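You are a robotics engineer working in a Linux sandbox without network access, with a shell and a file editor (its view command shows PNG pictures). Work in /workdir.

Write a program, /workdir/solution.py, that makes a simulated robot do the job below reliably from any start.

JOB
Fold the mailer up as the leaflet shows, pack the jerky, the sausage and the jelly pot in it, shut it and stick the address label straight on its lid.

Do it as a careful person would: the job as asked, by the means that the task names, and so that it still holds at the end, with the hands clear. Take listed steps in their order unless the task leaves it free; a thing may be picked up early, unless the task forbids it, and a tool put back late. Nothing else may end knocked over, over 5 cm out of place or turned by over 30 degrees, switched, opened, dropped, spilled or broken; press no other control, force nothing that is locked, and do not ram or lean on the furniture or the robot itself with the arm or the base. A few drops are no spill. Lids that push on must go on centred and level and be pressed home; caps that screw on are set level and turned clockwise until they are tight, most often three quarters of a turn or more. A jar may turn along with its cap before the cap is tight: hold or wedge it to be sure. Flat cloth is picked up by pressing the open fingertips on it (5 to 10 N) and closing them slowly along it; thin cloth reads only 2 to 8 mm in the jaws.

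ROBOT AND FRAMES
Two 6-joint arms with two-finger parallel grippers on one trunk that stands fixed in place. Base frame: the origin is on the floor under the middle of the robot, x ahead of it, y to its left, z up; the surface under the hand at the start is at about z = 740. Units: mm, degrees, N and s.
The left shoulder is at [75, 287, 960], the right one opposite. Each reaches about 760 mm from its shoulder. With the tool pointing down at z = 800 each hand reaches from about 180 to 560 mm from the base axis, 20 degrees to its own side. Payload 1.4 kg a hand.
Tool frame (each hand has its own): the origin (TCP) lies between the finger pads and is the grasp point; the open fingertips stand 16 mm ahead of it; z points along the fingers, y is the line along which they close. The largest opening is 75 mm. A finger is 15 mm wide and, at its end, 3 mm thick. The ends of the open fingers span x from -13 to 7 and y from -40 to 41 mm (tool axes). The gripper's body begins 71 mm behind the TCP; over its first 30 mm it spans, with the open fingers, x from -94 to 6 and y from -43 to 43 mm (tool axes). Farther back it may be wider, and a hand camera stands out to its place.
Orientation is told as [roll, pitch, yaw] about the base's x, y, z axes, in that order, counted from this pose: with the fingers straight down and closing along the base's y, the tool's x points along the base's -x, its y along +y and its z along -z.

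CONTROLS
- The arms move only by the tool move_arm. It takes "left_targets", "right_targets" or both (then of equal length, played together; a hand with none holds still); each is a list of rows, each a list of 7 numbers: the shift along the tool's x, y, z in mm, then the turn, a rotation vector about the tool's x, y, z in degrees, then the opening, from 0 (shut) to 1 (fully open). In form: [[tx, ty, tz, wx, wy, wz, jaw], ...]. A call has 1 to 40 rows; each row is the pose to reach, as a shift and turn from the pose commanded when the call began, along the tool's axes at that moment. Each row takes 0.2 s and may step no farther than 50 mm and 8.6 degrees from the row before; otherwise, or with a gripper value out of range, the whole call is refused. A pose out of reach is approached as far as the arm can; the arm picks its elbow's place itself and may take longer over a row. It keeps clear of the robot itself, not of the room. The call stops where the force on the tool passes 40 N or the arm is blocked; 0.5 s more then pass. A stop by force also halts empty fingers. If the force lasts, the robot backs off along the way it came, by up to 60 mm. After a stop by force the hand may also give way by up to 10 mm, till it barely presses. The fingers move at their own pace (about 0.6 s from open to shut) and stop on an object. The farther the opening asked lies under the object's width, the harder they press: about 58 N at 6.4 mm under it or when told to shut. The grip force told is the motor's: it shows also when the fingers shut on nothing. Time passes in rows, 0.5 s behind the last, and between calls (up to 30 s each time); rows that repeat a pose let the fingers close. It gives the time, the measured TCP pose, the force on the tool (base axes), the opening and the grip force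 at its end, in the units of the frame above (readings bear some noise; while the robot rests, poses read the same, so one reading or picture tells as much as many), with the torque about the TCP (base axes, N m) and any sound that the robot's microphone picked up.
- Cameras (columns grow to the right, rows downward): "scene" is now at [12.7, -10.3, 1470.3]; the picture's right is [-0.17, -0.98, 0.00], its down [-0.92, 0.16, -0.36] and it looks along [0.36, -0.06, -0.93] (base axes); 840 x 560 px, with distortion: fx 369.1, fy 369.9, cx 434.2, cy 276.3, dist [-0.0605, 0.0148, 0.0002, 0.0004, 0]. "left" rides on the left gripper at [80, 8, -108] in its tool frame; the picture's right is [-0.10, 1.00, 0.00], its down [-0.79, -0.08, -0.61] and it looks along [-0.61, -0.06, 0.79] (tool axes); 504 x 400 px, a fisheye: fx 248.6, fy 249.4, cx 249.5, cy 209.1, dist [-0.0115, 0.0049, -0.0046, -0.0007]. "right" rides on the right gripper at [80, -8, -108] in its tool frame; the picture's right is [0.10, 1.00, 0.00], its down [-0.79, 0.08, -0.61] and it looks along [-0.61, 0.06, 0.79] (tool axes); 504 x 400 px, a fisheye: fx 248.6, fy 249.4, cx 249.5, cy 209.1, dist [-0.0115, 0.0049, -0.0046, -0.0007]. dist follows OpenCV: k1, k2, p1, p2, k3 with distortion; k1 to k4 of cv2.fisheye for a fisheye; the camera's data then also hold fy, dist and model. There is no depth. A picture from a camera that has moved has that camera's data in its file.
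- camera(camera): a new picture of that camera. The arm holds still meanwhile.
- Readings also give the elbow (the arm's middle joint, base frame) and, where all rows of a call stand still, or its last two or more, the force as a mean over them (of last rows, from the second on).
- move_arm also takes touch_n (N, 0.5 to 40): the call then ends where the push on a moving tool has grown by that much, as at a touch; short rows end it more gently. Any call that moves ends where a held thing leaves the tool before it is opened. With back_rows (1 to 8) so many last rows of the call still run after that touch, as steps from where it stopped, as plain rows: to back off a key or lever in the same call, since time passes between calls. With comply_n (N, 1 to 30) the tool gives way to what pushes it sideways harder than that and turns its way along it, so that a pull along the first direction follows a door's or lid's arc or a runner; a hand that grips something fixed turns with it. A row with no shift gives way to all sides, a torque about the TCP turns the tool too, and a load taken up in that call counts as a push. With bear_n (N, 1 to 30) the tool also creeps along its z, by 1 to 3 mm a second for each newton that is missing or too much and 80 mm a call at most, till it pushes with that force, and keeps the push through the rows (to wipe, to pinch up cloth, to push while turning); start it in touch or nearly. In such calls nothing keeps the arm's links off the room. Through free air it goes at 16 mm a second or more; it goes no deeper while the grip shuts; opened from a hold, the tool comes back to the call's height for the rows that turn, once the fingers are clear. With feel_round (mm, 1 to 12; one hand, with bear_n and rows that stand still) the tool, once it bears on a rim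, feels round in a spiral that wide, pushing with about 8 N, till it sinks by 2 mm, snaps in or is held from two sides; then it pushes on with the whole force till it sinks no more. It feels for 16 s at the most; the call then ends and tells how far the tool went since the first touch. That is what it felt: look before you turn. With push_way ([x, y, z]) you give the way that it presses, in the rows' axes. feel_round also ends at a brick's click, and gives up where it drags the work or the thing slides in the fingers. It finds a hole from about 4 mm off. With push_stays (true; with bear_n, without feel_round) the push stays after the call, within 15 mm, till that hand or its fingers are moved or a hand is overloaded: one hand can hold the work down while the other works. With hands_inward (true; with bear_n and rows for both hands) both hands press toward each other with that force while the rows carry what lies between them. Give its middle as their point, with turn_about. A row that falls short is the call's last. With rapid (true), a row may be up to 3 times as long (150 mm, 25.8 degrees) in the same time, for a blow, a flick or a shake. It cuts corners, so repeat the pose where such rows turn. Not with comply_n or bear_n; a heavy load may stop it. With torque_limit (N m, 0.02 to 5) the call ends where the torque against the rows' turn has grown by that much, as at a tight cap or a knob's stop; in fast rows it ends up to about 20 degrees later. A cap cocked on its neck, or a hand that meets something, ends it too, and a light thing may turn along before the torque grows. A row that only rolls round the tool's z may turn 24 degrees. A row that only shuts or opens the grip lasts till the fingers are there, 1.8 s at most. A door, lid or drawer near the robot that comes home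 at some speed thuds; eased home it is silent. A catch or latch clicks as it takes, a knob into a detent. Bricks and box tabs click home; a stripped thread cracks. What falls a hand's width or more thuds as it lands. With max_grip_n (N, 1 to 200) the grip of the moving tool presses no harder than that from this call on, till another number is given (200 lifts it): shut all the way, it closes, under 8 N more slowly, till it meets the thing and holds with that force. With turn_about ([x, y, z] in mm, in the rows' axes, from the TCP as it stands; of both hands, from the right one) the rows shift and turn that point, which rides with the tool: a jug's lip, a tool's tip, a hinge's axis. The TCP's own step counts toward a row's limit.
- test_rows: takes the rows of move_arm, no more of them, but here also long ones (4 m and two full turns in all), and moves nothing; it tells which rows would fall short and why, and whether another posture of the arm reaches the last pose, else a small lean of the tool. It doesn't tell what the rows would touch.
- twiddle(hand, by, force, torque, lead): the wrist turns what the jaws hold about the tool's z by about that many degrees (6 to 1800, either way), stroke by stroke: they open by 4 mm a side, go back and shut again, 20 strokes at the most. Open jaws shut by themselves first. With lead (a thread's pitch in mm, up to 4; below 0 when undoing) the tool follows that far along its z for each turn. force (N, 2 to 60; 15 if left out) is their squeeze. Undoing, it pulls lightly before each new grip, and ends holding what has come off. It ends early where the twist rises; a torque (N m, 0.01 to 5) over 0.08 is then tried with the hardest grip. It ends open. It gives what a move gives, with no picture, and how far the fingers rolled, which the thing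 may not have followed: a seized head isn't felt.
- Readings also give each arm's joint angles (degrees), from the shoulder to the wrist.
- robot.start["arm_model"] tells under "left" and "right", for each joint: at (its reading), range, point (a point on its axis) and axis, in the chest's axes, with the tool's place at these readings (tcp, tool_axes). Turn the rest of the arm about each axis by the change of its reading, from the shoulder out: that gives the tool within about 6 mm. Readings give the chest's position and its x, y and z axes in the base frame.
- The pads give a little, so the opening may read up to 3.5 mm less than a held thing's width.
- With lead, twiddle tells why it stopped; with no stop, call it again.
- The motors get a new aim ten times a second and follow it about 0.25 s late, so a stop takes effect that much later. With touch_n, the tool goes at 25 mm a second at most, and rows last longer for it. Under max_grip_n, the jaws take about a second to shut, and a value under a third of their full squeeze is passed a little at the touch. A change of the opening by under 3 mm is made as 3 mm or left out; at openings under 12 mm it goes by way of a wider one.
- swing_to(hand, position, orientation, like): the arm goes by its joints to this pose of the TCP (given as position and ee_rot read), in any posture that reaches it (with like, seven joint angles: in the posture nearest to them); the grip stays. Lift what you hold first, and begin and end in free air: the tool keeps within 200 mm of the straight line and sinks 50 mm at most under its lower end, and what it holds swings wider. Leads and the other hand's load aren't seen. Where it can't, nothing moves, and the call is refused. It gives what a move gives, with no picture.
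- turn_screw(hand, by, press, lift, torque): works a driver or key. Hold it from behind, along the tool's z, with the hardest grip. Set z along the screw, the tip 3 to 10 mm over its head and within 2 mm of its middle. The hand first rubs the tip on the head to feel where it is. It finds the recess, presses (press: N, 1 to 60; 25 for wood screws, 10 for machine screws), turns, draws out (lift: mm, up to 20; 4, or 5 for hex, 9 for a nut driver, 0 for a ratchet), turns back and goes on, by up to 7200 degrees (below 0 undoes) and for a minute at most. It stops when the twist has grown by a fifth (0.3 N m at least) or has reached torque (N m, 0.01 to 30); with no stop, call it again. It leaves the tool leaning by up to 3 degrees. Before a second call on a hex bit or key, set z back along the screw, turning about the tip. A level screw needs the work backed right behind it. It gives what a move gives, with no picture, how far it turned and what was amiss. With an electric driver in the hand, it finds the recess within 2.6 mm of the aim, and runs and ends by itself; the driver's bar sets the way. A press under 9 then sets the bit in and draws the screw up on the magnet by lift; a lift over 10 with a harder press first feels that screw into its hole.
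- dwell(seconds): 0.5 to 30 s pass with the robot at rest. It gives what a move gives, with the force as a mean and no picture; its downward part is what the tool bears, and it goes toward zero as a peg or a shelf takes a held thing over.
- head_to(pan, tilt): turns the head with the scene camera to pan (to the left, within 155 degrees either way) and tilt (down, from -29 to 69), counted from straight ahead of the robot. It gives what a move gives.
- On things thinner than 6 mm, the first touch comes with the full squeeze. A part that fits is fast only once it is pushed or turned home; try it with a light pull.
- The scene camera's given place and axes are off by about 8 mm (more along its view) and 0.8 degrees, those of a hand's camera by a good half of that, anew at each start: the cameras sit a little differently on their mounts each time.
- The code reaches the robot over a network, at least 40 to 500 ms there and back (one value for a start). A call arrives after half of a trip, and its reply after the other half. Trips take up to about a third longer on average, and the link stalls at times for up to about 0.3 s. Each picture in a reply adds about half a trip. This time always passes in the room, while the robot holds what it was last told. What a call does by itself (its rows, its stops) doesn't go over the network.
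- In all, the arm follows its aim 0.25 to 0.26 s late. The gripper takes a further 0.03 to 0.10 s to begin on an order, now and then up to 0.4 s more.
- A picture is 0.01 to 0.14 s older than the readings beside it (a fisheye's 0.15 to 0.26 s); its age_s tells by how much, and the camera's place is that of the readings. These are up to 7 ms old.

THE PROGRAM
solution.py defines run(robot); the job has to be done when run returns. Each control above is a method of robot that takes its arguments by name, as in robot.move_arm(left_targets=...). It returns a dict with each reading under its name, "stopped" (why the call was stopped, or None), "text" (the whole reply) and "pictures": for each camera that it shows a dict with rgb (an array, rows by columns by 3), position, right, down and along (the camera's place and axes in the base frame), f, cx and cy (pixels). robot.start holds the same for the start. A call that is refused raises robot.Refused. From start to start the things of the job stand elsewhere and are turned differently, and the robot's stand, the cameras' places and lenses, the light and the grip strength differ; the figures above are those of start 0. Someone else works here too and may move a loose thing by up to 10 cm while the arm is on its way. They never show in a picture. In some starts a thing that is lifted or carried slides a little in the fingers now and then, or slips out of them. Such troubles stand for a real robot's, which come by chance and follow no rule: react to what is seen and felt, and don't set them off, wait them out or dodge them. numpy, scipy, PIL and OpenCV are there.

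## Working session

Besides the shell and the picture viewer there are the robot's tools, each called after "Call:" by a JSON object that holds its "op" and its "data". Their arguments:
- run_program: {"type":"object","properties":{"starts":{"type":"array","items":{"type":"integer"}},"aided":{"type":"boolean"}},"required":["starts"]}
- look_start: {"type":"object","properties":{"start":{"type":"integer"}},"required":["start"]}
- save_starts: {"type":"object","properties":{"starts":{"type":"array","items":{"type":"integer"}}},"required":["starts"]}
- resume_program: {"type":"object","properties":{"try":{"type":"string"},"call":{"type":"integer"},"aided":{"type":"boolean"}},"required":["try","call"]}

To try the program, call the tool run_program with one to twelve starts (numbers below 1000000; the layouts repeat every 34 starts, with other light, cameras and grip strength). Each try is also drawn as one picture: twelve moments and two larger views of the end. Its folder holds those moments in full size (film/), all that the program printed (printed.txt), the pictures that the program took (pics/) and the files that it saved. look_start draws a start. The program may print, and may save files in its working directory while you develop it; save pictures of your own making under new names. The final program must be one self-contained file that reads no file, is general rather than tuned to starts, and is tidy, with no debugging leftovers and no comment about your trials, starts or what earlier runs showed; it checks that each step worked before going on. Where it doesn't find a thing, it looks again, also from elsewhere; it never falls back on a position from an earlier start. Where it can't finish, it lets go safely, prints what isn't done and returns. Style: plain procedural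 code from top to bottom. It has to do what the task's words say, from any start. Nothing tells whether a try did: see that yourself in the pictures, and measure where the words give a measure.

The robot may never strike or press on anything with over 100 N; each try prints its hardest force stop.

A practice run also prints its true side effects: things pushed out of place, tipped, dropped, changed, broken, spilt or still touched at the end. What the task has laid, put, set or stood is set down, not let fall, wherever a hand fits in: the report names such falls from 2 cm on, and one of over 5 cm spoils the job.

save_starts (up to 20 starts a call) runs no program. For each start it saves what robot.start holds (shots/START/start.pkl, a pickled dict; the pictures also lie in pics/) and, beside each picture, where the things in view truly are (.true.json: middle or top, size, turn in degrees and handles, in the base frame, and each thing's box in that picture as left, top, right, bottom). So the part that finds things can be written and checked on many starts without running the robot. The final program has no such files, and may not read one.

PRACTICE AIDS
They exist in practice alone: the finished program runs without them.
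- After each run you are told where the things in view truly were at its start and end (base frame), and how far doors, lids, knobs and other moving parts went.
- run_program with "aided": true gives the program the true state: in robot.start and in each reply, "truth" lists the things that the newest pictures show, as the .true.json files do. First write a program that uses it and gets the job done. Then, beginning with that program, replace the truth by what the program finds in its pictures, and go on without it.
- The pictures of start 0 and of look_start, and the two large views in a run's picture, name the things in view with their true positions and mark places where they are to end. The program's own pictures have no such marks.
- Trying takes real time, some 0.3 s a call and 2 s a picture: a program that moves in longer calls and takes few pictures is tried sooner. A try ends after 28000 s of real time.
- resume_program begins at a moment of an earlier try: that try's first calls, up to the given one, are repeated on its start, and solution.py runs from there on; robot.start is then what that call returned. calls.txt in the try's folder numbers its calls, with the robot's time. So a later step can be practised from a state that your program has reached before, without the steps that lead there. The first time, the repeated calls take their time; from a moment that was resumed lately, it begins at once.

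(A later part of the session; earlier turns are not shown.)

View /workdir/runs/106_start1/film.png

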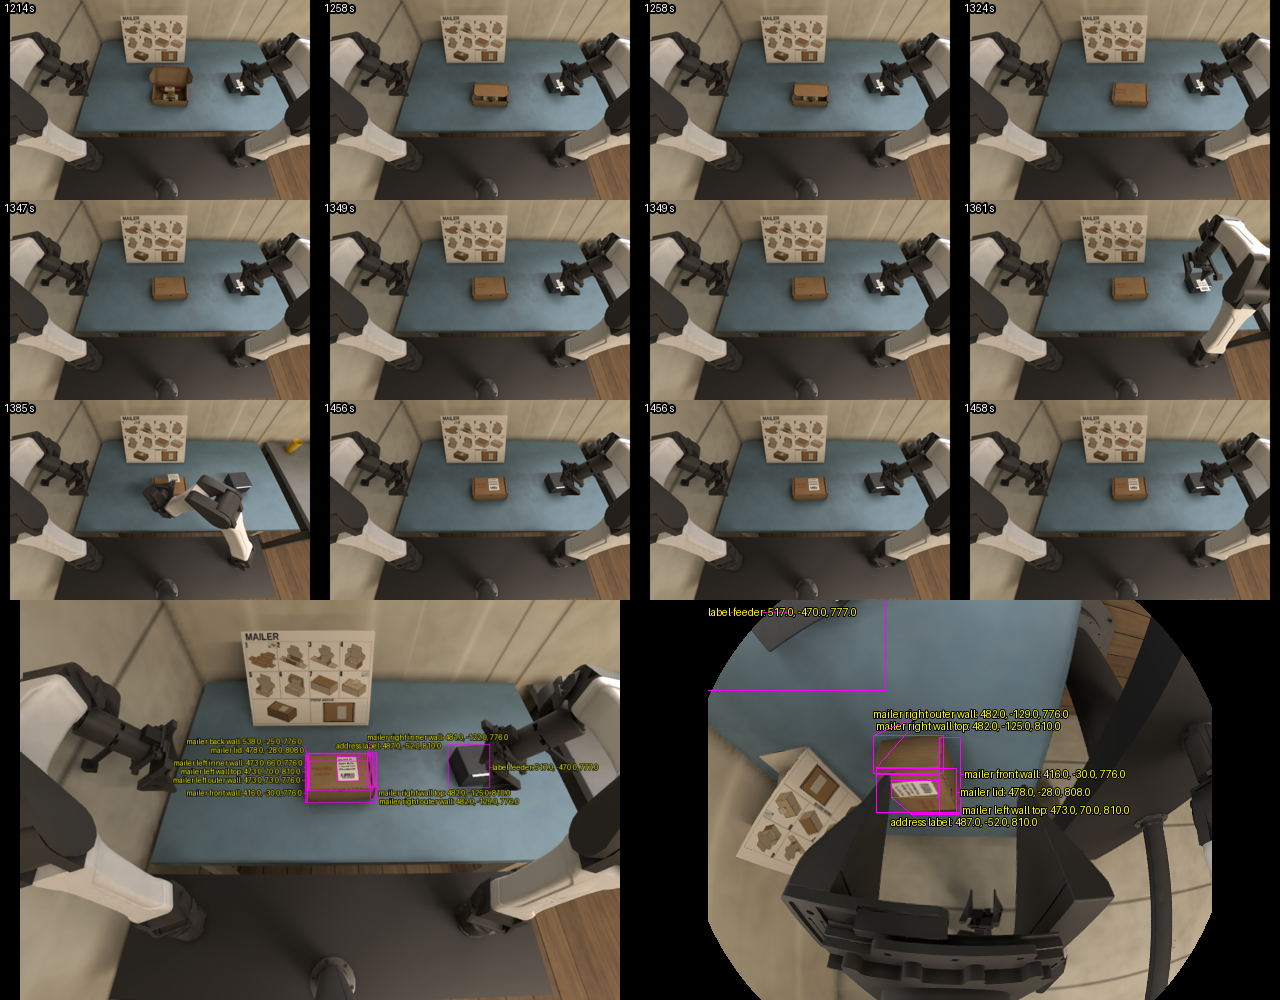

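Call:
{"op": "run_program", "data": {"starts": [9,17,31,18,25,30,0,10,13,22], "aided": true}}

```text
start 9: the program ran to its end; ended at 943 s after 553 calls; force stops 0; side effects: parcel box is still touched; picture: runs/107_start9/film.png
truly, at the start (base frame, mm): mailer middle [517.0, 17.0, 741.0], turned 119.0 degrees; jerky middle [211.0, 412.0, 750.0], turned 91.0 degrees; mailer inside top [514.0, 15.0, 743.0], turned 119.0 degrees; sausage middle [387.0, 369.0, 758.0], turned -44.0 degrees; jelly pot middle [311.0, 542.0, 759.0], turned -69.0 degrees; address label middle [492.0, -268.0, 815.0], turned -111.0 degrees; label feeder middle [530.0, -282.0, 777.0], turned -111.0 degrees; mailer left lid wing middle [408.0, -178.0, 741.0], turned to 0.0 degrees (shut 90.0, open 0.0); mailer tuck flap middle [272.0, -122.0, 741.0], turned to -0.0 degrees (shut 90.0, open 0.0); mailer lid middle [351.0, -77.0, 741.0], turned to -0.0 degrees (shut 90.0, open 0.0); mailer left back ear middle [496.0, -139.0, 741.0], turned to 0.0 degrees (shut 90.0, open 0.0); mailer back wall middle [433.0, -31.0, 741.0], turned to -0.0 degrees (shut 90.0, open 0.0); mailer left inner wall middle [621.0, -167.0, 741.0], turned to 0.0 degrees (shut 90.0, open 0.0); mailer left wall top middle [602.0, -134.0, 741.0], turned to 0.0 degrees (shut 90.0, open 0.0); mailer left outer wall middle [584.0, -101.0, 741.0], turned to 0.0 degrees (shut 90.0, open 0.0)
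truly, at the end (base frame, mm): mailer middle [409.0, 22.0, 741.0], turned -108.0 degrees; jerky middle [211.0, 412.0, 750.0], turned 91.0 degrees; mailer inside top [413.0, 21.0, 743.0], turned -108.0 degrees; sausage middle [416.0, 596.0, 758.0], turned -28.0 degrees; address label middle [492.0, -268.0, 815.0], turned -111.0 degrees; mailer right inner wall middle [380.0, -67.0, 776.0], turned to 86.5 degrees (shut 90.0, open 0.0); mailer right front ear middle [346.0, -60.0, 775.0], turned to 89.5 degrees (shut 90.0, open 0.0); mailer front wall middle [350.0, 41.0, 776.0], turned to 89.1 degrees (shut 90.0, open 0.0); mailer right outer wall middle [378.0, -74.0, 776.0], turned to 89.6 degrees (shut 90.0, open 0.0); mailer right wall top middle [379.0, -71.0, 810.0], turned to 92.9 degrees (shut 90.0, open 0.0); mailer back wall middle [467.0, 4.0, 776.0], turned to 90.1 degrees (shut 90.0, open 0.0); mailer left lid wing middle [512.0, 110.0, 870.0], turned to 1.4 degrees (shut 90.0, open 0.0); mailer left inner wall middle [473.0, 223.0, 743.0], turned to 0.9 degrees (shut 90.0, open 0.0); mailer left wall top middle [462.0, 188.0, 742.0], turned to 0.8 degrees (shut 90.0, open 0.0); mailer left front ear middle [407.0, 128.0, 775.0], turned to 85.2 degrees (shut 90.0, open 0.0); mailer left back ear middle [504.0, 123.0, 775.0], turned to 3.5 degrees (shut 90.0, open 0.0)
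truly, parts that move: mailer left lid wing turns from 90 (shut) to 0 (open) degrees: 0 at the start, -1.5 to 13 on the way, 1.4 at the end; mailer tuck flap turns from 90 (shut) to 0 (open) degrees: -0 at the start, -1.4 to 4.5 on the way, -1.3 at the end; mailer lid turns from 90 (shut) to 0 (open) degrees: -0 at the start, -60.3 to 12.1 on the way, -9.9 at the end; mailer left back ear turns from 90 (shut) to 0 (open) degrees: 0 at the start, -28.1 to 19.1 on the way, 3.5 at the end; mailer back wall turns from 90 (shut) to 0 (open) degrees: -0 at the start, -0 to 147.2 on the way, 90.1 at the end; mailer left inner wall turns from 90 (shut) to 0 (open) degrees: 0 at the start, 0 to 1.1 on the way, 0.9 at the end; mailer left wall top turns from 90 (shut) to 0 (open) degrees: 0 at the start, -0.1 to 1 on the way, 0.8 at the end; mailer left outer wall turns from 90 (shut) to 0 (open) degrees: 0 at the start, 0 to 0.1 on the way, 0 at the end
0@0 1@51 2@68 3@113 4@177 5@242 6@268 7@331 8@397 FAILURE the left ears could not be folded in real 1446s

start 17: the program ran to its end; ended at 1590 s after 815 calls; force stops 0; side effects: none; picture: runs/107_start17/film.png
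truly, at the start (base frame, mm): mailer middle [416.0, -15.0, 741.0], turned -80.0 degrees; jerky middle [565.0, 290.0, 750.0], turned 145.0 degrees; mailer inside top [420.0, -14.0, 743.0], turned -80.0 degrees; sausage middle [371.0, 314.0, 758.0], turned -15.0 degrees; jelly pot middle [398.0, 399.0, 759.0], turned -57.0 degrees; address label middle [595.0, -261.0, 815.0], turned -126.0 degrees; mailer left inner wall middle [381.0, 193.0, 741.0], turned to 0.0 degrees (shut 90.0, open 0.0); mailer left wall top middle [387.0, 156.0, 741.0], turned to 0.0 degrees (shut 90.0, open 0.0); mailer left outer wall middle [393.0, 119.0, 741.0], turned to 0.0 degrees (shut 90.0, open 0.0); mailer left front ear middle [302.0, 93.0, 741.0], turned to -0.0 degrees (shut 90.0, open 0.0); mailer left back ear middle [488.0, 124.0, 741.0], turned to 0.0 degrees (shut 90.0, open 0.0); mailer front wall middle [322.0, -31.0, 741.0], turned to 0.0 degrees (shut 90.0, open 0.0); mailer right inner wall middle [451.0, -222.0, 741.0], turned to 0.0 degrees (shut 90.0, open 0.0); mailer right front ear middle [343.0, -154.0, 741.0], turned to -0.0 degrees (shut 90.0, open 0.0); mailer left lid wing middle [585.0, 131.0, 741.0], turned to 0.0 degrees (shut 90.0, open 0.0); mailer right wall top middle [445.0, -186.0, 741.0], turned to 0.0 degrees (shut 90.0, open 0.0)
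truly, at the end (base frame, mm): address label middle [474.0, -23.0, 810.0], turned -89.0 degrees; mailer left wall top middle [469.0, 101.0, 810.0], turned to 94.4 degrees (shut 90.0, open 0.0); mailer right wall top middle [478.0, -94.0, 811.0], turned to 89.2 degrees (shut 90.0, open 0.0); mailer left outer wall middle [469.0, 104.0, 776.0], turned to 89.6 degrees (shut 90.0, open 0.0); mailer left lid wing middle [471.0, 93.0, 782.0], turned to 89.1 degrees (shut 90.0, open 0.0); mailer left inner wall middle [470.0, 97.0, 776.0], turned to 85.0 degrees (shut 90.0, open 0.0); mailer right outer wall middle [478.0, -98.0, 776.0], turned to 89.6 degrees (shut 90.0, open 0.0); label feeder middle [629.0, -285.0, 777.0], turned -126.0 degrees; mailer right inner wall middle [478.0, -90.0, 777.0], turned to 90.2 degrees (shut 90.0, open 0.0); mailer lid middle [474.0, 3.0, 808.0], turned to 91.5 degrees (shut 90.0, open 0.0); mailer front wall middle [412.0, 1.0, 776.0], turned to 89.5 degrees (shut 90.0, open 0.0); mailer back wall middle [535.0, 6.0, 776.0], turned to 90.7 degrees (shut 90.0, open 0.0)
truly, parts that move: mailer left inner wall turns from 90 (shut) to 0 (open) degrees: 0 at the start, 0 to 105 on the way, 85 at the end; mailer left wall top turns from 90 (shut) to 0 (open) degrees: 0 at the start, 0 to 98.9 on the way, 94.4 at the end; mailer left outer wall turns from 90 (shut) to 0 (open) degrees: 0 at the start, 0 to 90.3 on the way, 89.6 at the end; mailer left front ear turns from 90 (shut) to 0 (open) degrees: -0 at the start, -22.1 to 137.6 on the way, 89.5 at the end; mailer left back ear turns from 90 (shut) to 0 (open) degrees: 0 at the start, -32.1 to 147.8 on the way, 89.5 at the end; mailer front wall turns from 90 (shut) to 0 (open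) degrees: 0 at the start, 0 to 144.4 on the way, 89.5 at the end; mailer right inner wall turns from 90 (shut) to 0 (open) degrees: 0 at the start, 0 to 112.3 on the way, 90.2 at the end; mailer right front ear turns from 90 (shut) to 0 (open) degrees: -0 at the start, -22.1 to 153.5 on the way, 89.5 at the end
0@0 1@51 2@96 3@132 4@192 5@253 6@279 7@342 8@463 9@563 10@617 11@638 12@656 13@674 14@695 15@715 16@764 17@815 real 2270s

start 31: the program ran to its end; ended at 1209 s after 632 calls; force stops 0; side effects: parcel box is still touched; picture: runs/107_start31/film.png
truly, at the start (base frame, mm): mailer middle [457.0, 99.0, 741.0], turned -110.0 degrees; jerky middle [498.0, 506.0, 750.0], turned 81.0 degrees; mailer inside top [461.0, 98.0, 743.0], turned -110.0 degrees; sausage middle [473.0, 377.0, 758.0], turned 160.0 degrees; jelly pot middle [412.0, 509.0, 759.0], turned -9.0 degrees; address label middle [421.0, -286.0, 815.0], turned -117.0 degrees; label feeder middle [457.0, -304.0, 777.0], turned -117.0 degrees; mailer right inner wall middle [387.0, -99.0, 741.0], turned to 0.0 degrees (shut 90.0, open 0.0); mailer right wall top middle [399.0, -64.0, 741.0], turned to 0.0 degrees (shut 90.0, open 0.0); mailer right outer wall middle [412.0, -28.0, 741.0], turned to 0.0 degrees (shut 90.0, open 0.0); mailer right back ear middle [505.0, -50.0, 741.0], turned to 0.0 degrees (shut 90.0, open 0.0); mailer right front ear middle [326.0, 13.0, 741.0], turned to -0.0 degrees (shut 90.0, open 0.0)
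truly, at the end (base frame, mm): mailer middle [399.0, 28.0, 741.0], turned -91.0 degrees; jerky middle [520.0, 536.0, 750.0], turned 6.0 degrees; mailer inside top [403.0, 28.0, 743.0], turned -91.0 degrees; sausage middle [393.0, 603.0, 758.0], turned -169.0 degrees; address label middle [421.0, -286.0, 815.0], turned -117.0 degrees; mailer right front ear middle [363.0, -69.0, 775.0], turned to 89.5 degrees (shut 90.0, open 0.0); mailer right inner wall middle [397.0, -66.0, 776.0], turned to 85.6 degrees (shut 90.0, open 0.0); mailer right outer wall middle [397.0, -73.0, 776.0], turned to 89.6 degrees (shut 90.0, open 0.0); mailer front wall middle [337.0, 29.0, 776.0], turned to 89.4 degrees (shut 90.0, open 0.0); mailer right wall top middle [397.0, -69.0, 810.0], turned to 93.8 degrees (shut 90.0, open 0.0); mailer left inner wall middle [402.0, 239.0, 743.0], turned to 1.1 degrees (shut 90.0, open 0.0); mailer left wall top middle [402.0, 202.0, 742.0], turned to 1.0 degrees (shut 90.0, open 0.0); mailer right back ear middle [488.0, -71.0, 774.0], turned to 89.2 degrees (shut 90.0, open 0.0); mailer back wall middle [495.0, 27.0, 746.0], turned to 8.3 degrees (shut 90.0, open 0.0); mailer left outer wall middle [401.0, 164.0, 741.0], turned to -0.0 degrees (shut 90.0, open 0.0); mailer left front ear middle [366.0, 127.0, 775.0], turned to 88.8 degrees (shut 90.0, open 0.0)
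truly, parts that move: mailer right inner wall turns from 90 (shut) to 0 (open) degrees: 0 at the start, 0 to 110.1 on the way, 85.6 at the end; mailer right wall top turns from 90 (shut) to 0 (open) degrees: 0 at the start, 0 to 100 on the way, 93.8 at the end; mailer right outer wall turns from 90 (shut) to 0 (open) degrees: 0 at the start, 0 to 90.3 on the way, 89.6 at the end; mailer right back ear turns from 90 (shut) to 0 (open) degrees: 0 at the start, 0 to 148.2 on the way, 89.2 at the end; mailer right front ear turns from 90 (shut) to 0 (open) degrees: -0 at the start, -27.5 to 150.3 on the way, 89.5 at the end; mailer left front ear turns from 90 (shut) to 0 (open) degrees: -0 at the start, -27.5 to 149.5 on the way, 88.8 at the end; mailer left inner wall turns from 90 (shut) to 0 (open) degrees: 0 at the start, -0.1 to 1.2 on the way, 1.1 at the end; mailer left wall top turns from 90 (shut) to 0 (open) degrees: 0 at the start, -0.2 to 1.1 on the way, 1 at the end
0@0 1@51 2@99 3@189 4@251 5@323 6@375 7@454 8@509 FAILURE the left ears could not be folded in real 1726s

start 18: the program ran to its end; ended at 1153 s after 690 calls; force stops 1, the hardest at 40 N; side effects: none; picture: runs/107_start18/film.png
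truly, at the start (base frame, mm): mailer middle [280.0, -127.0, 741.0], turned -92.0 degrees; jerky middle [521.0, 199.0, 750.0], turned -171.0 degrees; mailer inside top [284.0, -127.0, 743.0], turned -92.0 degrees; sausage middle [359.0, 225.0, 758.0], turned -67.0 degrees; jelly pot middle [469.0, 82.0, 759.0], turned 134.0 degrees; address label middle [381.0, -471.0, 815.0], turned -127.0 degrees; mailer right back ear middle [371.0, -255.0, 741.0], turned to 0.0 degrees (shut 90.0, open 0.0); mailer right outer wall middle [276.0, -262.0, 741.0], turned to 0.0 degrees (shut 90.0, open 0.0); mailer back wall middle [376.0, -130.0, 741.0], turned to -0.0 degrees (shut 90.0, open 0.0); mailer right wall top middle [274.0, -300.0, 741.0], turned to 0.0 degrees (shut 90.0, open 0.0); mailer right inner wall middle [273.0, -337.0, 741.0], turned to 0.0 degrees (shut 90.0, open 0.0); mailer right lid wing middle [467.0, -248.0, 741.0], turned to 0.0 degrees (shut 90.0, open 0.0); mailer right front ear middle [181.0, -249.0, 741.0], turned to -0.0 degrees (shut 90.0, open 0.0); mailer lid middle [471.0, -133.0, 741.0], turned to -0.0 degrees (shut 90.0, open 0.0); mailer front wall middle [185.0, -124.0, 741.0], turned to 0.0 degrees (shut 90.0, open 0.0); mailer left back ear middle [379.0, -5.0, 741.0], turned to 0.0 degrees (shut 90.0, open 0.0)
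truly, at the end (base frame, mm): mailer middle [415.0, -40.0, 741.0], turned -97.0 degrees; jerky middle [387.0, -42.0, 753.0], turned 86.0 degrees; sausage middle [441.0, -39.0, 761.0], turned -93.0 degrees; jelly pot middle [401.0, -38.0, 782.0], turned 108.0 degrees; address label middle [381.0, -471.0, 815.0], turned -127.0 degrees; label feeder middle [413.0, -495.0, 777.0], turned -127.0 degrees; mailer right lid wing middle [474.0, -163.0, 870.0], turned to 1.0 degrees (shut 90.0, open 0.0); mailer right wall top middle [404.0, -137.0, 810.0], turned to 94.0 degrees (shut 90.0, open 0.0); mailer left lid wing middle [502.0, 66.0, 870.0], turned to -1.4 degrees (shut 90.0, open 0.0); mailer right outer wall middle [404.0, -141.0, 776.0], turned to 89.6 degrees (shut 90.0, open 0.0); mailer right inner wall middle [405.0, -133.0, 776.0], turned to 85.4 degrees (shut 90.0, open 0.0); mailer left wall top middle [427.0, 57.0, 810.0], turned to 94.4 degrees (shut 90.0, open 0.0); mailer left outer wall middle [427.0, 60.0, 776.0], turned to 89.6 degrees (shut 90.0, open 0.0); mailer left inner wall middle [426.0, 53.0, 776.0], turned to 85.0 degrees (shut 90.0, open 0.0); mailer tuck flap middle [504.0, -50.0, 959.0], turned to -1.2 degrees (shut 90.0, open 0.0); mailer lid middle [488.0, -49.0, 870.0], turned to -9.2 degrees (shut 90.0, open 0.0)
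truly, parts that move: mailer right back ear turns from 90 (shut) to 0 (open) degrees: 0 at the start, -27.5 to 143.6 on the way, 89.5 at the end; mailer right outer wall turns from 90 (shut) to 0 (open) degrees: 0 at the start, 0 to 90.3 on the way, 89.6 at the end; mailer back wall turns from 90 (shut) to 0 (open) degrees: -0 at the start, -0 to 146.4 on the way, 89.3 at the end; mailer right wall top turns from 90 (shut) to 0 (open) degrees: 0 at the start, 0 to 99 on the way, 94 at the end; mailer right inner wall turns from 90 (shut) to 0 (open) degrees: 0 at the start, 0 to 111.8 on the way, 85.4 at the end; mailer right lid wing turns from 90 (shut) to 0 (open) degrees: 0 at the start, 0 to 8.8 on the way, 1 at the end; mailer right front ear turns from 90 (shut) to 0 (open) degrees: -0 at the start, -24.3 to 151.3 on the way, 89.5 at the end; mailer lid turns from 90 (shut) to 0 (open) degrees: -0 at the start, -55.4 to 12.9 on the way, -9.2 at the end
0@0 1@51 2@109 3@156 4@218 5@281 6@307 7@369 8@434 9@523 10@624 11@646 12@664 13@682 FAILURE the left hand could not get there: out of reach real 1730s

start 25: the program ran to its end; ended at 1490 s after 693 calls; force stops 0; side effects: none; picture: runs/107_start25/film.png
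truly, at the start (base frame, mm): mailer middle [332.0, -70.0, 741.0], turned -97.0 degrees; jerky middle [567.0, 161.0, 750.0], turned -21.0 degrees; mailer inside top [336.0, -70.0, 743.0], turned -97.0 degrees; sausage middle [317.0, 194.0, 758.0], turned -168.0 degrees; jelly pot middle [538.0, 355.0, 759.0], turned 100.0 degrees; address label middle [381.0, -550.0, 815.0], turned -61.0 degrees; mailer left wall top middle [353.0, 102.0, 741.0], turned to 0.0 degrees (shut 90.0, open 0.0); mailer left inner wall middle [357.0, 139.0, 741.0], turned to 0.0 degrees (shut 90.0, open 0.0); mailer left outer wall middle [348.0, 65.0, 741.0], turned to 0.0 degrees (shut 90.0, open 0.0); mailer left front ear middle [253.0, 66.0, 741.0], turned to -0.0 degrees (shut 90.0, open 0.0); mailer right outer wall middle [316.0, -204.0, 741.0], turned to 0.0 degrees (shut 90.0, open 0.0); mailer front wall middle [237.0, -58.0, 741.0], turned to 0.0 degrees (shut 90.0, open 0.0); mailer right front ear middle [223.0, -183.0, 741.0], turned to -0.0 degrees (shut 90.0, open 0.0); mailer back wall middle [428.0, -81.0, 741.0], turned to -0.0 degrees (shut 90.0, open 0.0); mailer right wall top middle [311.0, -242.0, 741.0], turned to 0.0 degrees (shut 90.0, open 0.0); mailer right back ear middle [411.0, -205.0, 741.0], turned to 0.0 degrees (shut 90.0, open 0.0)
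truly, at the end (base frame, mm): address label middle [381.0, -550.0, 815.0], turned -61.0 degrees; label feeder middle [417.0, -530.0, 777.0], turned -61.0 degrees; mailer left wall top middle [457.0, 68.0, 810.0], turned to 94.7 degrees (shut 90.0, open 0.0); mailer left outer wall middle [457.0, 72.0, 776.0], turned to 89.6 degrees (shut 90.0, open 0.0); mailer left inner wall middle [458.0, 65.0, 776.0], turned to 84.7 degrees (shut 90.0, open 0.0); mailer lid middle [463.0, -29.0, 808.0], turned to 91.4 degrees (shut 90.0, open 0.0); mailer right wall top middle [467.0, -127.0, 810.0], turned to 93.9 degrees (shut 90.0, open 0.0); mailer front wall middle [401.0, -32.0, 776.0], turned to 89.6 degrees (shut 90.0, open 0.0); mailer right outer wall middle [467.0, -130.0, 776.0], turned to 89.6 degrees (shut 90.0, open 0.0)
truly, parts that move: mailer left wall top turns from 90 (shut) to 0 (open) degrees: 0 at the start, 0 to 99.5 on the way, 94.7 at the end; mailer left inner wall turns from 90 (shut) to 0 (open) degrees: 0 at the start, 0 to 103.7 on the way, 84.7 at the end; mailer left outer wall turns from 90 (shut) to 0 (open) degrees: 0 at the start, 0 to 90.3 on the way, 89.6 at the end; mailer left front ear turns from 90 (shut) to 0 (open) degrees: -0 at the start, -25 to 139.1 on the way, 89.5 at the end; mailer right outer wall turns from 90 (shut) to 0 (open) degrees: 0 at the start, 0 to 90.3 on the way, 89.6 at the end; mailer front wall turns from 90 (shut) to 0 (open) degrees: 0 at the start, 0 to 145.5 on the way, 89.6 at the end; mailer right front ear turns from 90 (shut) to 0 (open) degrees: -0 at the start, -25 to 152.5 on the way, 89.5 at the end; mailer back wall turns from 90 (shut) to 0 (open) degrees: -0 at the start, -0 to 145.1 on the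 way, 90.7 at the end
0@0 1@51 2@86 3@122 4@183 5@245 6@271 7@333 8@397 9@453 10@506 11@527 12@558 13@579 14@600 15@620 16@669 FAILURE the right hand could not get there: out of reach real 2072s

start 30: the program ran to its end; ended at 200 s after 117 calls; force stops 0; side effects: none; picture: runs/107_start30/film.png
truly, at the start (base frame, mm): mailer middle [371.0, 23.0, 741.0], turned -133.0 degrees; jerky middle [276.0, 424.0, 750.0], turned -130.0 degrees; mailer inside top [374.0, 20.0, 743.0], turned -133.0 degrees; sausage middle [525.0, 344.0, 758.0], turned -144.0 degrees; jelly pot middle [234.0, 243.0, 759.0], turned -102.0 degrees; address label middle [241.0, -356.0, 815.0], turned -102.0 degrees; label feeder middle [281.0, -365.0, 777.0], turned -102.0 degrees; mailer left front ear middle [388.0, 179.0, 741.0], turned to -0.0 degrees (shut 90.0, open 0.0); mailer front wall middle [302.0, 88.0, 741.0], turned to 0.0 degrees (shut 90.0, open 0.0); mailer left outer wall middle [464.0, 122.0, 741.0], turned to 0.0 degrees (shut 90.0, open 0.0); mailer left wall top middle [490.0, 149.0, 741.0], turned to 0.0 degrees (shut 90.0, open 0.0); mailer left inner wall middle [515.0, 176.0, 741.0], turned to 0.0 degrees (shut 90.0, open 0.0); mailer right lid wing middle [432.0, -192.0, 741.0], turned to 0.0 degrees (shut 90.0, open 0.0); mailer right back ear middle [355.0, -133.0, 741.0], turned to 0.0 degrees (shut 90.0, open 0.0); mailer right front ear middle [217.0, -4.0, 741.0], turned to -0.0 degrees (shut 90.0, open 0.0); mailer right inner wall middle [228.0, -131.0, 741.0], turned to 0.0 degrees (shut 90.0, open 0.0)
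truly, at the end (base frame, mm): mailer middle [371.0, 23.0, 741.0], turned -133.0 degrees; jerky middle [276.0, 424.0, 750.0], turned -130.0 degrees; mailer inside top [374.0, 20.0, 743.0], turned -133.0 degrees; sausage middle [481.0, 474.0, 758.0], turned 171.0 degrees; jelly pot middle [234.0, 243.0, 759.0], turned -102.0 degrees; address label middle [241.0, -356.0, 815.0], turned -102.0 degrees; mailer left front ear middle [388.0, 179.0, 741.0], turned to -0.0 degrees (shut 90.0, open 0.0); mailer front wall middle [302.0, 88.0, 741.0], turned to 0.0 degrees (shut 90.0, open 0.0); label feeder middle [281.0, -365.0, 777.0], turned -102.0 degrees; mailer right front ear middle [217.0, -4.0, 741.0], turned to -0.0 degrees (shut 90.0, open 0.0); mailer left outer wall middle [464.0, 122.0, 741.0], turned to 0.0 degrees (shut 90.0, open 0.0); mailer left wall top middle [490.0, 149.0, 741.0], turned to 0.0 degrees (shut 90.0, open 0.0); mailer right lid wing middle [432.0, -192.0, 741.0], turned to 0.0 degrees (shut 90.0, open 0.0); mailer left inner wall middle [515.0, 176.0, 741.0], turned to 0.0 degrees (shut 90.0, open 0.0); mailer right back ear middle [355.0, -133.0, 741.0], turned to 0.0 degrees (shut 90.0, open 0.0); mailer right outer wall middle [279.0, -76.0, 741.0], turned to 0.0 degrees (shut 90.0, open 0.0)
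truly, parts that move: mailer left front ear turns from 90 (shut) to 0 (open) degrees: -0 at the start, -0 to -0 on the way, -0 at the end; mailer front wall turns from 90 (shut) to 0 (open) degrees: 0 at the start, 0 to 0 on the way, 0 at the end; mailer left outer wall turns from 90 (shut) to 0 (open) degrees: 0 at the start, 0 to 0 on the way, 0 at the end; mailer left wall top turns from 90 (shut) to 0 (open) degrees: 0 at the start, 0 to 0 on the way, 0 at the end; mailer left inner wall turns from 90 (shut) to 0 (open) degrees: 0 at the start, 0 to 0 on the way, 0 at the end; mailer right lid wing turns from 90 (shut) to 0 (open) degrees: 0 at the start, 0 to 0 on the way, 0 at the end; mailer right back ear turns from 90 (shut) to 0 (open) degrees: 0 at the start, 0 to 0 on the way, 0 at the end; mailer right front ear turns from 90 (shut) to 0 (open) degrees: -0 at the start, -0 to -0 on the way, -0 at the end
0@0 1@51 FAILURE the jelly pot could not be picked up real 179s

start 0: the program ran to its end; ended at 1322 s after 672 calls; force stops 1, the hardest at 40 N; side effects: none; picture: runs/107_start0/film.png
truly, at the start (base frame, mm): mailer middle [303.0, -115.0, 741.0], turned -83.0 degrees; jerky middle [406.0, 179.0, 750.0], turned -115.0 degrees; mailer inside top [307.0, -114.0, 743.0], turned -83.0 degrees; sausage middle [240.0, 272.0, 758.0], turned -91.0 degrees; jelly pot middle [378.0, 363.0, 759.0], turned 141.0 degrees; address label middle [210.0, -449.0, 815.0], turned -73.0 degrees; mailer left inner wall middle [277.0, 94.0, 741.0], turned to 0.0 degrees (shut 90.0, open 0.0); mailer right wall top middle [324.0, -287.0, 741.0], turned to -0.0 degrees (shut 90.0, open 0.0); mailer right inner wall middle [329.0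, -324.0, 741.0], turned to -0.0 degrees (shut 90.0, open 0.0); mailer left wall top middle [282.0, 57.0, 741.0], turned to 0.0 degrees (shut 90.0, open 0.0); label feeder middle [249.0, -437.0, 777.0], turned -73.0 degrees; mailer right outer wall middle [320.0, -249.0, 741.0], turned to 0.0 degrees (shut 90.0, open 0.0); mailer left outer wall middle [286.0, 20.0, 741.0], turned to 0.0 degrees (shut 90.0, open 0.0); mailer right front ear middle [224.0, -251.0, 741.0], turned to 0.0 degrees (shut 90.0, open 0.0); mailer left front ear middle [194.0, -2.0, 741.0], turned to -0.0 degrees (shut 90.0, open 0.0); mailer right back ear middle [412.0, -227.0, 741.0], turned to 0.0 degrees (shut 90.0, open 0.0)
truly, at the end (base frame, mm): address label middle [210.0, -449.0, 815.0], turned -73.0 degrees; mailer right wall top middle [468.0, -128.0, 810.0], turned to 93.0 degrees (shut 90.0, open 0.0); mailer right outer wall middle [469.0, -132.0, 776.0], turned to 89.6 degrees (shut 90.0, open 0.0); mailer right lid wing middle [470.0, -121.0, 782.0], turned to 89.1 degrees (shut 90.0, open 0.0); mailer right inner wall middle [468.0, -125.0, 776.0], turned to 86.4 degrees (shut 90.0, open 0.0); mailer lid middle [466.0, -31.0, 808.0], turned to 91.5 degrees (shut 90.0, open 0.0); mailer front wall middle [403.0, -33.0, 776.0], turned to 89.8 degrees (shut 90.0, open 0.0); label feeder middle [249.0, -437.0, 777.0], turned -73.0 degrees; mailer back wall middle [526.0, -29.0, 776.0], turned to 90.6 degrees (shut 90.0, open 0.0); mailer left wall top middle [462.0, 67.0, 810.0], turned to 94.7 degrees (shut 90.0, open 0.0); mailer left outer wall middle [462.0, 70.0, 776.0], turned to 89.6 degrees (shut 90.0, open 0.0); mailer left inner wall middle [462.0, 63.0, 776.0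], turned to 84.7 degrees (shut 90.0, open 0.0); leaflet middle [741.0, 284.0, 873.0], turned -90.0 degrees
truly, parts that move: mailer left inner wall turns from 90 (shut) to 0 (open) degrees: 0 at the start, 0 to 105.5 on the way, 84.7 at the end; mailer right wall top turns from 90 (shut) to 0 (open) degrees: -0 at the start, -0 to 98.8 on the way, 93 at the end; mailer right inner wall turns from 90 (shut) to 0 (open) degrees: -0 at the start, -0 to 111.5 on the way, 86.4 at the end; mailer left wall top turns from 90 (shut) to 0 (open) degrees: 0 at the start, 0 to 99.4 on the way, 94.7 at the end; mailer right outer wall turns from 90 (shut) to 0 (open) degrees: 0 at the start, 0 to 90.3 on the way, 89.6 at the end; mailer left outer wall turns from 90 (shut) to 0 (open) degrees: 0 at the start, 0 to 90.3 on the way, 89.6 at the end; mailer right front ear turns from 90 (shut) to 0 (open) degrees: 0 at the start, -23.9 to 149.1 on the way, 89.5 at the end; mailer left front ear turns from 90 (shut) to 0 (open) degrees: -0 at the start, -23.9 to 137.8 on the way, 89.5 at the end
0@0 1@51 2@95 3@142 4@206 5@267 6@293 7@355 8@412 9@455 10@508 11@529 12@547 13@565 14@586 15@602 16@651 FAILURE the right hand could not get there: out of reach real 1871s

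start 10: the program ran to its end; ended at 1188 s after 573 calls; force stops 1, the hardest at 47 N; side effects: parcel box is still touched; picture: runs/107_start10/film.png
truly, at the start (base frame, mm): mailer middle [465.0, -59.0, 741.0], turned 79.0 degrees; jerky middle [505.0, 297.0, 750.0], turned -42.0 degrees; mailer inside top [461.0, -58.0, 743.0], turned 79.0 degrees; sausage middle [306.0, 380.0, 758.0], turned 85.0 degrees; jelly pot middle [280.0, 260.0, 759.0], turned 180.0 degrees; address label middle [252.0, -314.0, 815.0], turned -54.0 degrees; mailer right lid wing middle [301.0, 92.0, 741.0], turned to 0.0 degrees (shut 90.0, open 0.0); label feeder middle [285.0, -290.0, 777.0], turned -54.0 degrees; mailer right back ear middle [397.0, 82.0, 741.0], turned to 0.0 degrees (shut 90.0, open 0.0); mailer lid middle [278.0, -21.0, 741.0], turned to -0.0 degrees (shut 90.0, open 0.0); mailer left inner wall middle [423.0, -266.0, 741.0], turned to 0.0 degrees (shut 90.0, open 0.0); mailer tuck flap middle [189.0, -3.0, 741.0], turned to -0.0 degrees (shut 90.0, open 0.0); mailer right wall top middle [499.0, 111.0, 741.0], turned to 0.0 degrees (shut 90.0, open 0.0); mailer back wall middle [371.0, -40.0, 741.0], turned to -0.0 degrees (shut 90.0, open 0.0); mailer right inner wall middle [507.0, 147.0, 741.0], turned to 0.0 degrees (shut 90.0, open 0.0); mailer right outer wall middle [492.0, 74.0, 741.0], turned to 0.0 degrees (shut 90.0, open 0.0)
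truly, at the end (base frame, mm): mailer middle [411.0, 20.0, 741.0], turned -110.0 degrees; jerky middle [446.0, 552.0, 750.0], turned -12.0 degrees; mailer inside top [414.0, 18.0, 743.0], turned -110.0 degrees; sausage middle [261.0, 447.0, 758.0], turned 68.0 degrees; jelly pot middle [327.0, 559.0, 759.0], turned -151.0 degrees; address label middle [252.0, -314.0, 815.0], turned -54.0 degrees; mailer right front ear middle [345.0, -60.0, 775.0], turned to 89.5 degrees (shut 90.0, open 0.0); mailer right inner wall middle [378.0, -69.0, 776.0], turned to 85.8 degrees (shut 90.0, open 0.0); mailer right outer wall middle [376.0, -75.0, 776.0], turned to 89.6 degrees (shut 90.0, open 0.0); mailer front wall middle [353.0, 41.0, 776.0], turned to 89.6 degrees (shut 90.0, open 0.0); mailer right wall top middle [377.0, -72.0, 810.0], turned to 93.6 degrees (shut 90.0, open 0.0); mailer back wall middle [468.0, -2.0, 776.0], turned to 89.9 degrees (shut 90.0, open 0.0); mailer left front ear middle [412.0, 124.0, 775.0], turned to 88.2 degrees (shut 90.0, open 0.0); mailer left inner wall middle [483.0, 217.0, 743.0], turned to 0.9 degrees (shut 90.0, open 0.0); mailer left wall top middle [470.0, 182.0, 742.0], turned to 0.8 degrees (shut 90.0, open 0.0); mailer left outer wall middle [457.0, 147.0, 741.0], turned to -0.0 degrees (shut 90.0, open 0.0)
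truly, parts that move: mailer right lid wing turns from 90 (shut) to 0 (open) degrees: 0 at the start, 0 to 10 on the way, 1.1 at the end; mailer right back ear turns from 90 (shut) to 0 (open) degrees: 0 at the start, -36.6 to 151 on the way, 89.5 at the end; mailer lid turns from 90 (shut) to 0 (open) degrees: -0 at the start, -59.2 to 12.9 on the way, -10.4 at the end; mailer left inner wall turns from 90 (shut) to 0 (open) degrees: 0 at the start, 0 to 1 on the way, 0.9 at the end; mailer tuck flap turns from 90 (shut) to 0 (open) degrees: -0 at the start, -1.4 to 4.8 on the way, -1.3 at the end; mailer right wall top turns from 90 (shut) to 0 (open) degrees: 0 at the start, 0 to 99.3 on the way, 93.6 at the end; mailer back wall turns from 90 (shut) to 0 (open) degrees: -0 at the start, -0 to 149.1 on the way, 89.9 at the end; mailer right inner wall turns from 90 (shut) to 0 (open) degrees: 0 at the start, 0 to 107.9 on the way, 85.8 at the end
0@0 1@51 2@97 3@180 4@243 5@306 6@332 7@395 8@455 FAILURE the left ears could not be folded in real 1714s

start 13: the program ran to its end; ended at 1488 s after 785 calls; force stops 0; side effects: none; picture: runs/107_start13/film.png
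truly, at the start (base frame, mm): mailer middle [408.0, -11.0, 741.0], turned -128.0 degrees; jerky middle [528.0, 283.0, 750.0], turned -113.0 degrees; mailer inside top [411.0, -14.0, 743.0], turned -128.0 degrees; sausage middle [398.0, 418.0, 758.0], turned 79.0 degrees; jelly pot middle [302.0, 336.0, 759.0], turned -111.0 degrees; address label middle [296.0, -365.0, 815.0], turned -102.0 degrees; mailer right outer wall middle [324.0, -117.0, 741.0], turned to 0.0 degrees (shut 90.0, open 0.0); mailer right wall top middle [300.0, -147.0, 741.0], turned to 0.0 degrees (shut 90.0, open 0.0); mailer right front ear middle [256.0, -50.0, 741.0], turned to -0.0 degrees (shut 90.0, open 0.0); mailer right inner wall middle [277.0, -176.0, 741.0], turned to 0.0 degrees (shut 90.0, open 0.0); mailer right back ear middle [405.0, -168.0, 741.0], turned to 0.0 degrees (shut 90.0, open 0.0); mailer front wall middle [333.0, 48.0, 741.0], turned to 0.0 degrees (shut 90.0, open 0.0); mailer back wall middle [483.0, -71.0, 741.0], turned to -0.0 degrees (shut 90.0, open 0.0); mailer right lid wing middle [486.0, -220.0, 741.0], turned to 0.0 degrees (shut 90.0, open 0.0); mailer lid middle [557.0, -129.0, 741.0], turned to -0.0 degrees (shut 90.0, open 0.0); mailer left front ear middle [412.0, 146.0, 741.0], turned to -0.0 degrees (shut 90.0, open 0.0)
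truly, at the end (base frame, mm): address label middle [490.0, -46.0, 810.0], turned -88.0 degrees; label feeder middle [336.0, -373.0, 777.0], turned -102.0 degrees; mailer right wall top middle [487.0, -119.0, 811.0], turned to 84.7 degrees (shut 90.0, open 0.0); mailer right outer wall middle [487.0, -122.0, 776.0], turned to 89.6 degrees (shut 90.0, open 0.0); mailer right inner wall middle [487.0, -115.0, 777.0], turned to 94.7 degrees (shut 90.0, open 0.0); mailer left wall top middle [480.0, 76.0, 810.0], turned to 94.7 degrees (shut 90.0, open 0.0); mailer left outer wall middle [480.0, 80.0, 776.0], turned to 89.6 degrees (shut 90.0, open 0.0); mailer left inner wall middle [480.0, 72.0, 776.0], turned to 84.7 degrees (shut 90.0, open 0.0); mailer left lid wing middle [482.0, 69.0, 782.0], turned to 89.1 degrees (shut 90.0, open 0.0); mailer front wall middle [422.0, -24.0, 776.0], turned to 89.6 degrees (shut 90.0, open 0.0); mailer lid middle [484.0, -21.0, 808.0], turned to 91.5 degrees (shut 90.0, open 0.0); mailer tuck flap middle [425.0, -23.0, 775.0], turned to 88.1 degrees (shut 90.0, open 0.0); mailer back wall middle [545.0, -19.0, 776.0], turned to 90.7 degrees (shut 90.0, open 0.0)
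truly, parts that move: mailer right outer wall turns from 90 (shut) to 0 (open) degrees: 0 at the start, 0 to 90.3 on the way, 89.6 at the end; mailer right wall top turns from 90 (shut) to 0 (open) degrees: 0 at the start, -0.1 to 85.1 on the way, 84.7 at the end; mailer right front ear turns from 90 (shut) to 0 (open) degrees: -0 at the start, -29.6 to 151.6 on the way, 89.5 at the end; mailer right inner wall turns from 90 (shut) to 0 (open) degrees: 0 at the start, 0 to 111.1 on the way, 94.7 at the end; mailer right back ear turns from 90 (shut) to 0 (open) degrees: 0 at the start, -14.2 to 150.2 on the way, 89.5 at the end; mailer front wall turns from 90 (shut) to 0 (open) degrees: 0 at the start, 0 to 147.5 on the way, 89.6 at the end; mailer back wall turns from 90 (shut) to 0 (open) degrees: -0 at the start, -0 to 141.8 on the way, 90.7 at the end; mailer right lid wing turns from 90 (shut) to 0 (open) degrees: 0 at the start, 0 to 118.1 on the way, 89.2 at the end
0@0 1@51 2@82 3@147 4@209 5@269 6@295 7@358 8@419 9@520 10@576 11@597 12@627 13@645 14@667 15@683 16@734 17@785 real 2141s

start 22: the program ran to its end; ended at 1370 s after 766 calls; force stops 0; side effects: none; picture: runs/107_start22/film.png
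truly, at the start (base frame, mm): mailer middle [369.0, -66.0, 741.0], turned -97.0 degrees; jerky middle [688.0, 123.0, 750.0], turned 118.0 degrees; mailer inside top [373.0, -67.0, 743.0], turned -97.0 degrees; sausage middle [394.0, 423.0, 758.0], turned -101.0 degrees; jelly pot middle [535.0, 221.0, 759.0], turned 132.0 degrees; address label middle [440.0, -423.0, 815.0], turned -92.0 degrees; mailer front wall middle [274.0, -55.0, 741.0], turned to 0.0 degrees (shut 90.0, open 0.0); mailer right front ear middle [260.0, -180.0, 741.0], turned to -0.0 degrees (shut 90.0, open 0.0); mailer right outer wall middle [353.0, -201.0, 741.0], turned to 0.0 degrees (shut 90.0, open 0.0); mailer right wall top middle [349.0, -239.0, 741.0], turned to 0.0 degrees (shut 90.0, open 0.0); mailer back wall middle [464.0, -78.0, 741.0], turned to -0.0 degrees (shut 90.0, open 0.0); mailer left front ear middle [290.0, 69.0, 741.0], turned to -0.0 degrees (shut 90.0, open 0.0); mailer right back ear middle [448.0, -202.0, 741.0], turned to 0.0 degrees (shut 90.0, open 0.0); mailer left outer wall middle [385.0, 68.0, 741.0], turned to 0.0 degrees (shut 90.0, open 0.0); mailer left inner wall middle [394.0, 143.0, 741.0], turned to 0.0 degrees (shut 90.0, open 0.0); mailer right inner wall middle [344.0, -276.0, 741.0], turned to 0.0 degrees (shut 90.0, open 0.0)
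truly, at the end (base frame, mm): address label middle [474.0, -48.0, 810.0], turned -87.0 degrees; label feeder middle [481.0, -424.0, 777.0], turned -92.0 degrees; mailer right wall top middle [474.0, -123.0, 810.0], turned to 93.6 degrees (shut 90.0, open 0.0); mailer right outer wall middle [474.0, -126.0, 776.0], turned to 89.6 degrees (shut 90.0, open 0.0); mailer right inner wall middle [474.0, -119.0, 776.0], turned to 85.8 degrees (shut 90.0, open 0.0); mailer left wall top middle [463.0, 72.0, 810.0], turned to 94.6 degrees (shut 90.0, open 0.0); mailer left outer wall middle [463.0, 76.0, 776.0], turned to 89.6 degrees (shut 90.0, open 0.0); mailer left inner wall middle [464.0, 68.0, 776.0], turned to 84.8 degrees (shut 90.0, open 0.0); mailer front wall middle [407.0, -29.0, 776.0], turned to 89.4 degrees (shut 90.0, open 0.0); mailer tuck flap middle [410.0, -28.0, 775.0], turned to 88.2 degrees (shut 90.0, open 0.0); mailer lid middle [469.0, -25.0, 808.0], turned to 91.4 degrees (shut 90.0, open 0.0); mailer back wall middle [529.0, -22.0, 776.0], turned to 90.8 degrees (shut 90.0, open 0.0)
truly, parts that move: mailer front wall turns from 90 (shut) to 0 (open) degrees: 0 at the start, 0 to 147.8 on the way, 89.4 at the end; mailer right front ear turns from 90 (shut) to 0 (open) degrees: -0 at the start, -31.1 to 147.9 on the way, 89.5 at the end; mailer right outer wall turns from 90 (shut) to 0 (open) degrees: 0 at the start, 0 to 90.3 on the way, 89.6 at the end; mailer right wall top turns from 90 (shut) to 0 (open) degrees: 0 at the start, -0.1 to 99 on the way, 93.6 at the end; mailer back wall turns from 90 (shut) to 0 (open) degrees: -0 at the start, -0.1 to 147.2 on the way, 90.8 at the end; mailer left front ear turns from 90 (shut) to 0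 (open) degrees: -0 at the start, -31.1 to 135.5 on the way, 89.5 at the end; mailer right back ear turns from 90 (shut) to 0 (open) degrees: 0 at the start, -28.3 to 148.3 on the way, 89.5 at the end; mailer left outer wall turns from 90 (shut) to 0 (open) degrees: 0 at the start, 0 to 90.3 on the way, 89.6 at the end
0@0 1@51 2@106 3@160 4@223 5@285 6@324 7@387 8@445 9@515 10@569 11@593 12@611 13@629 14@651 15@667 16@715 17@766 real 1924s
```

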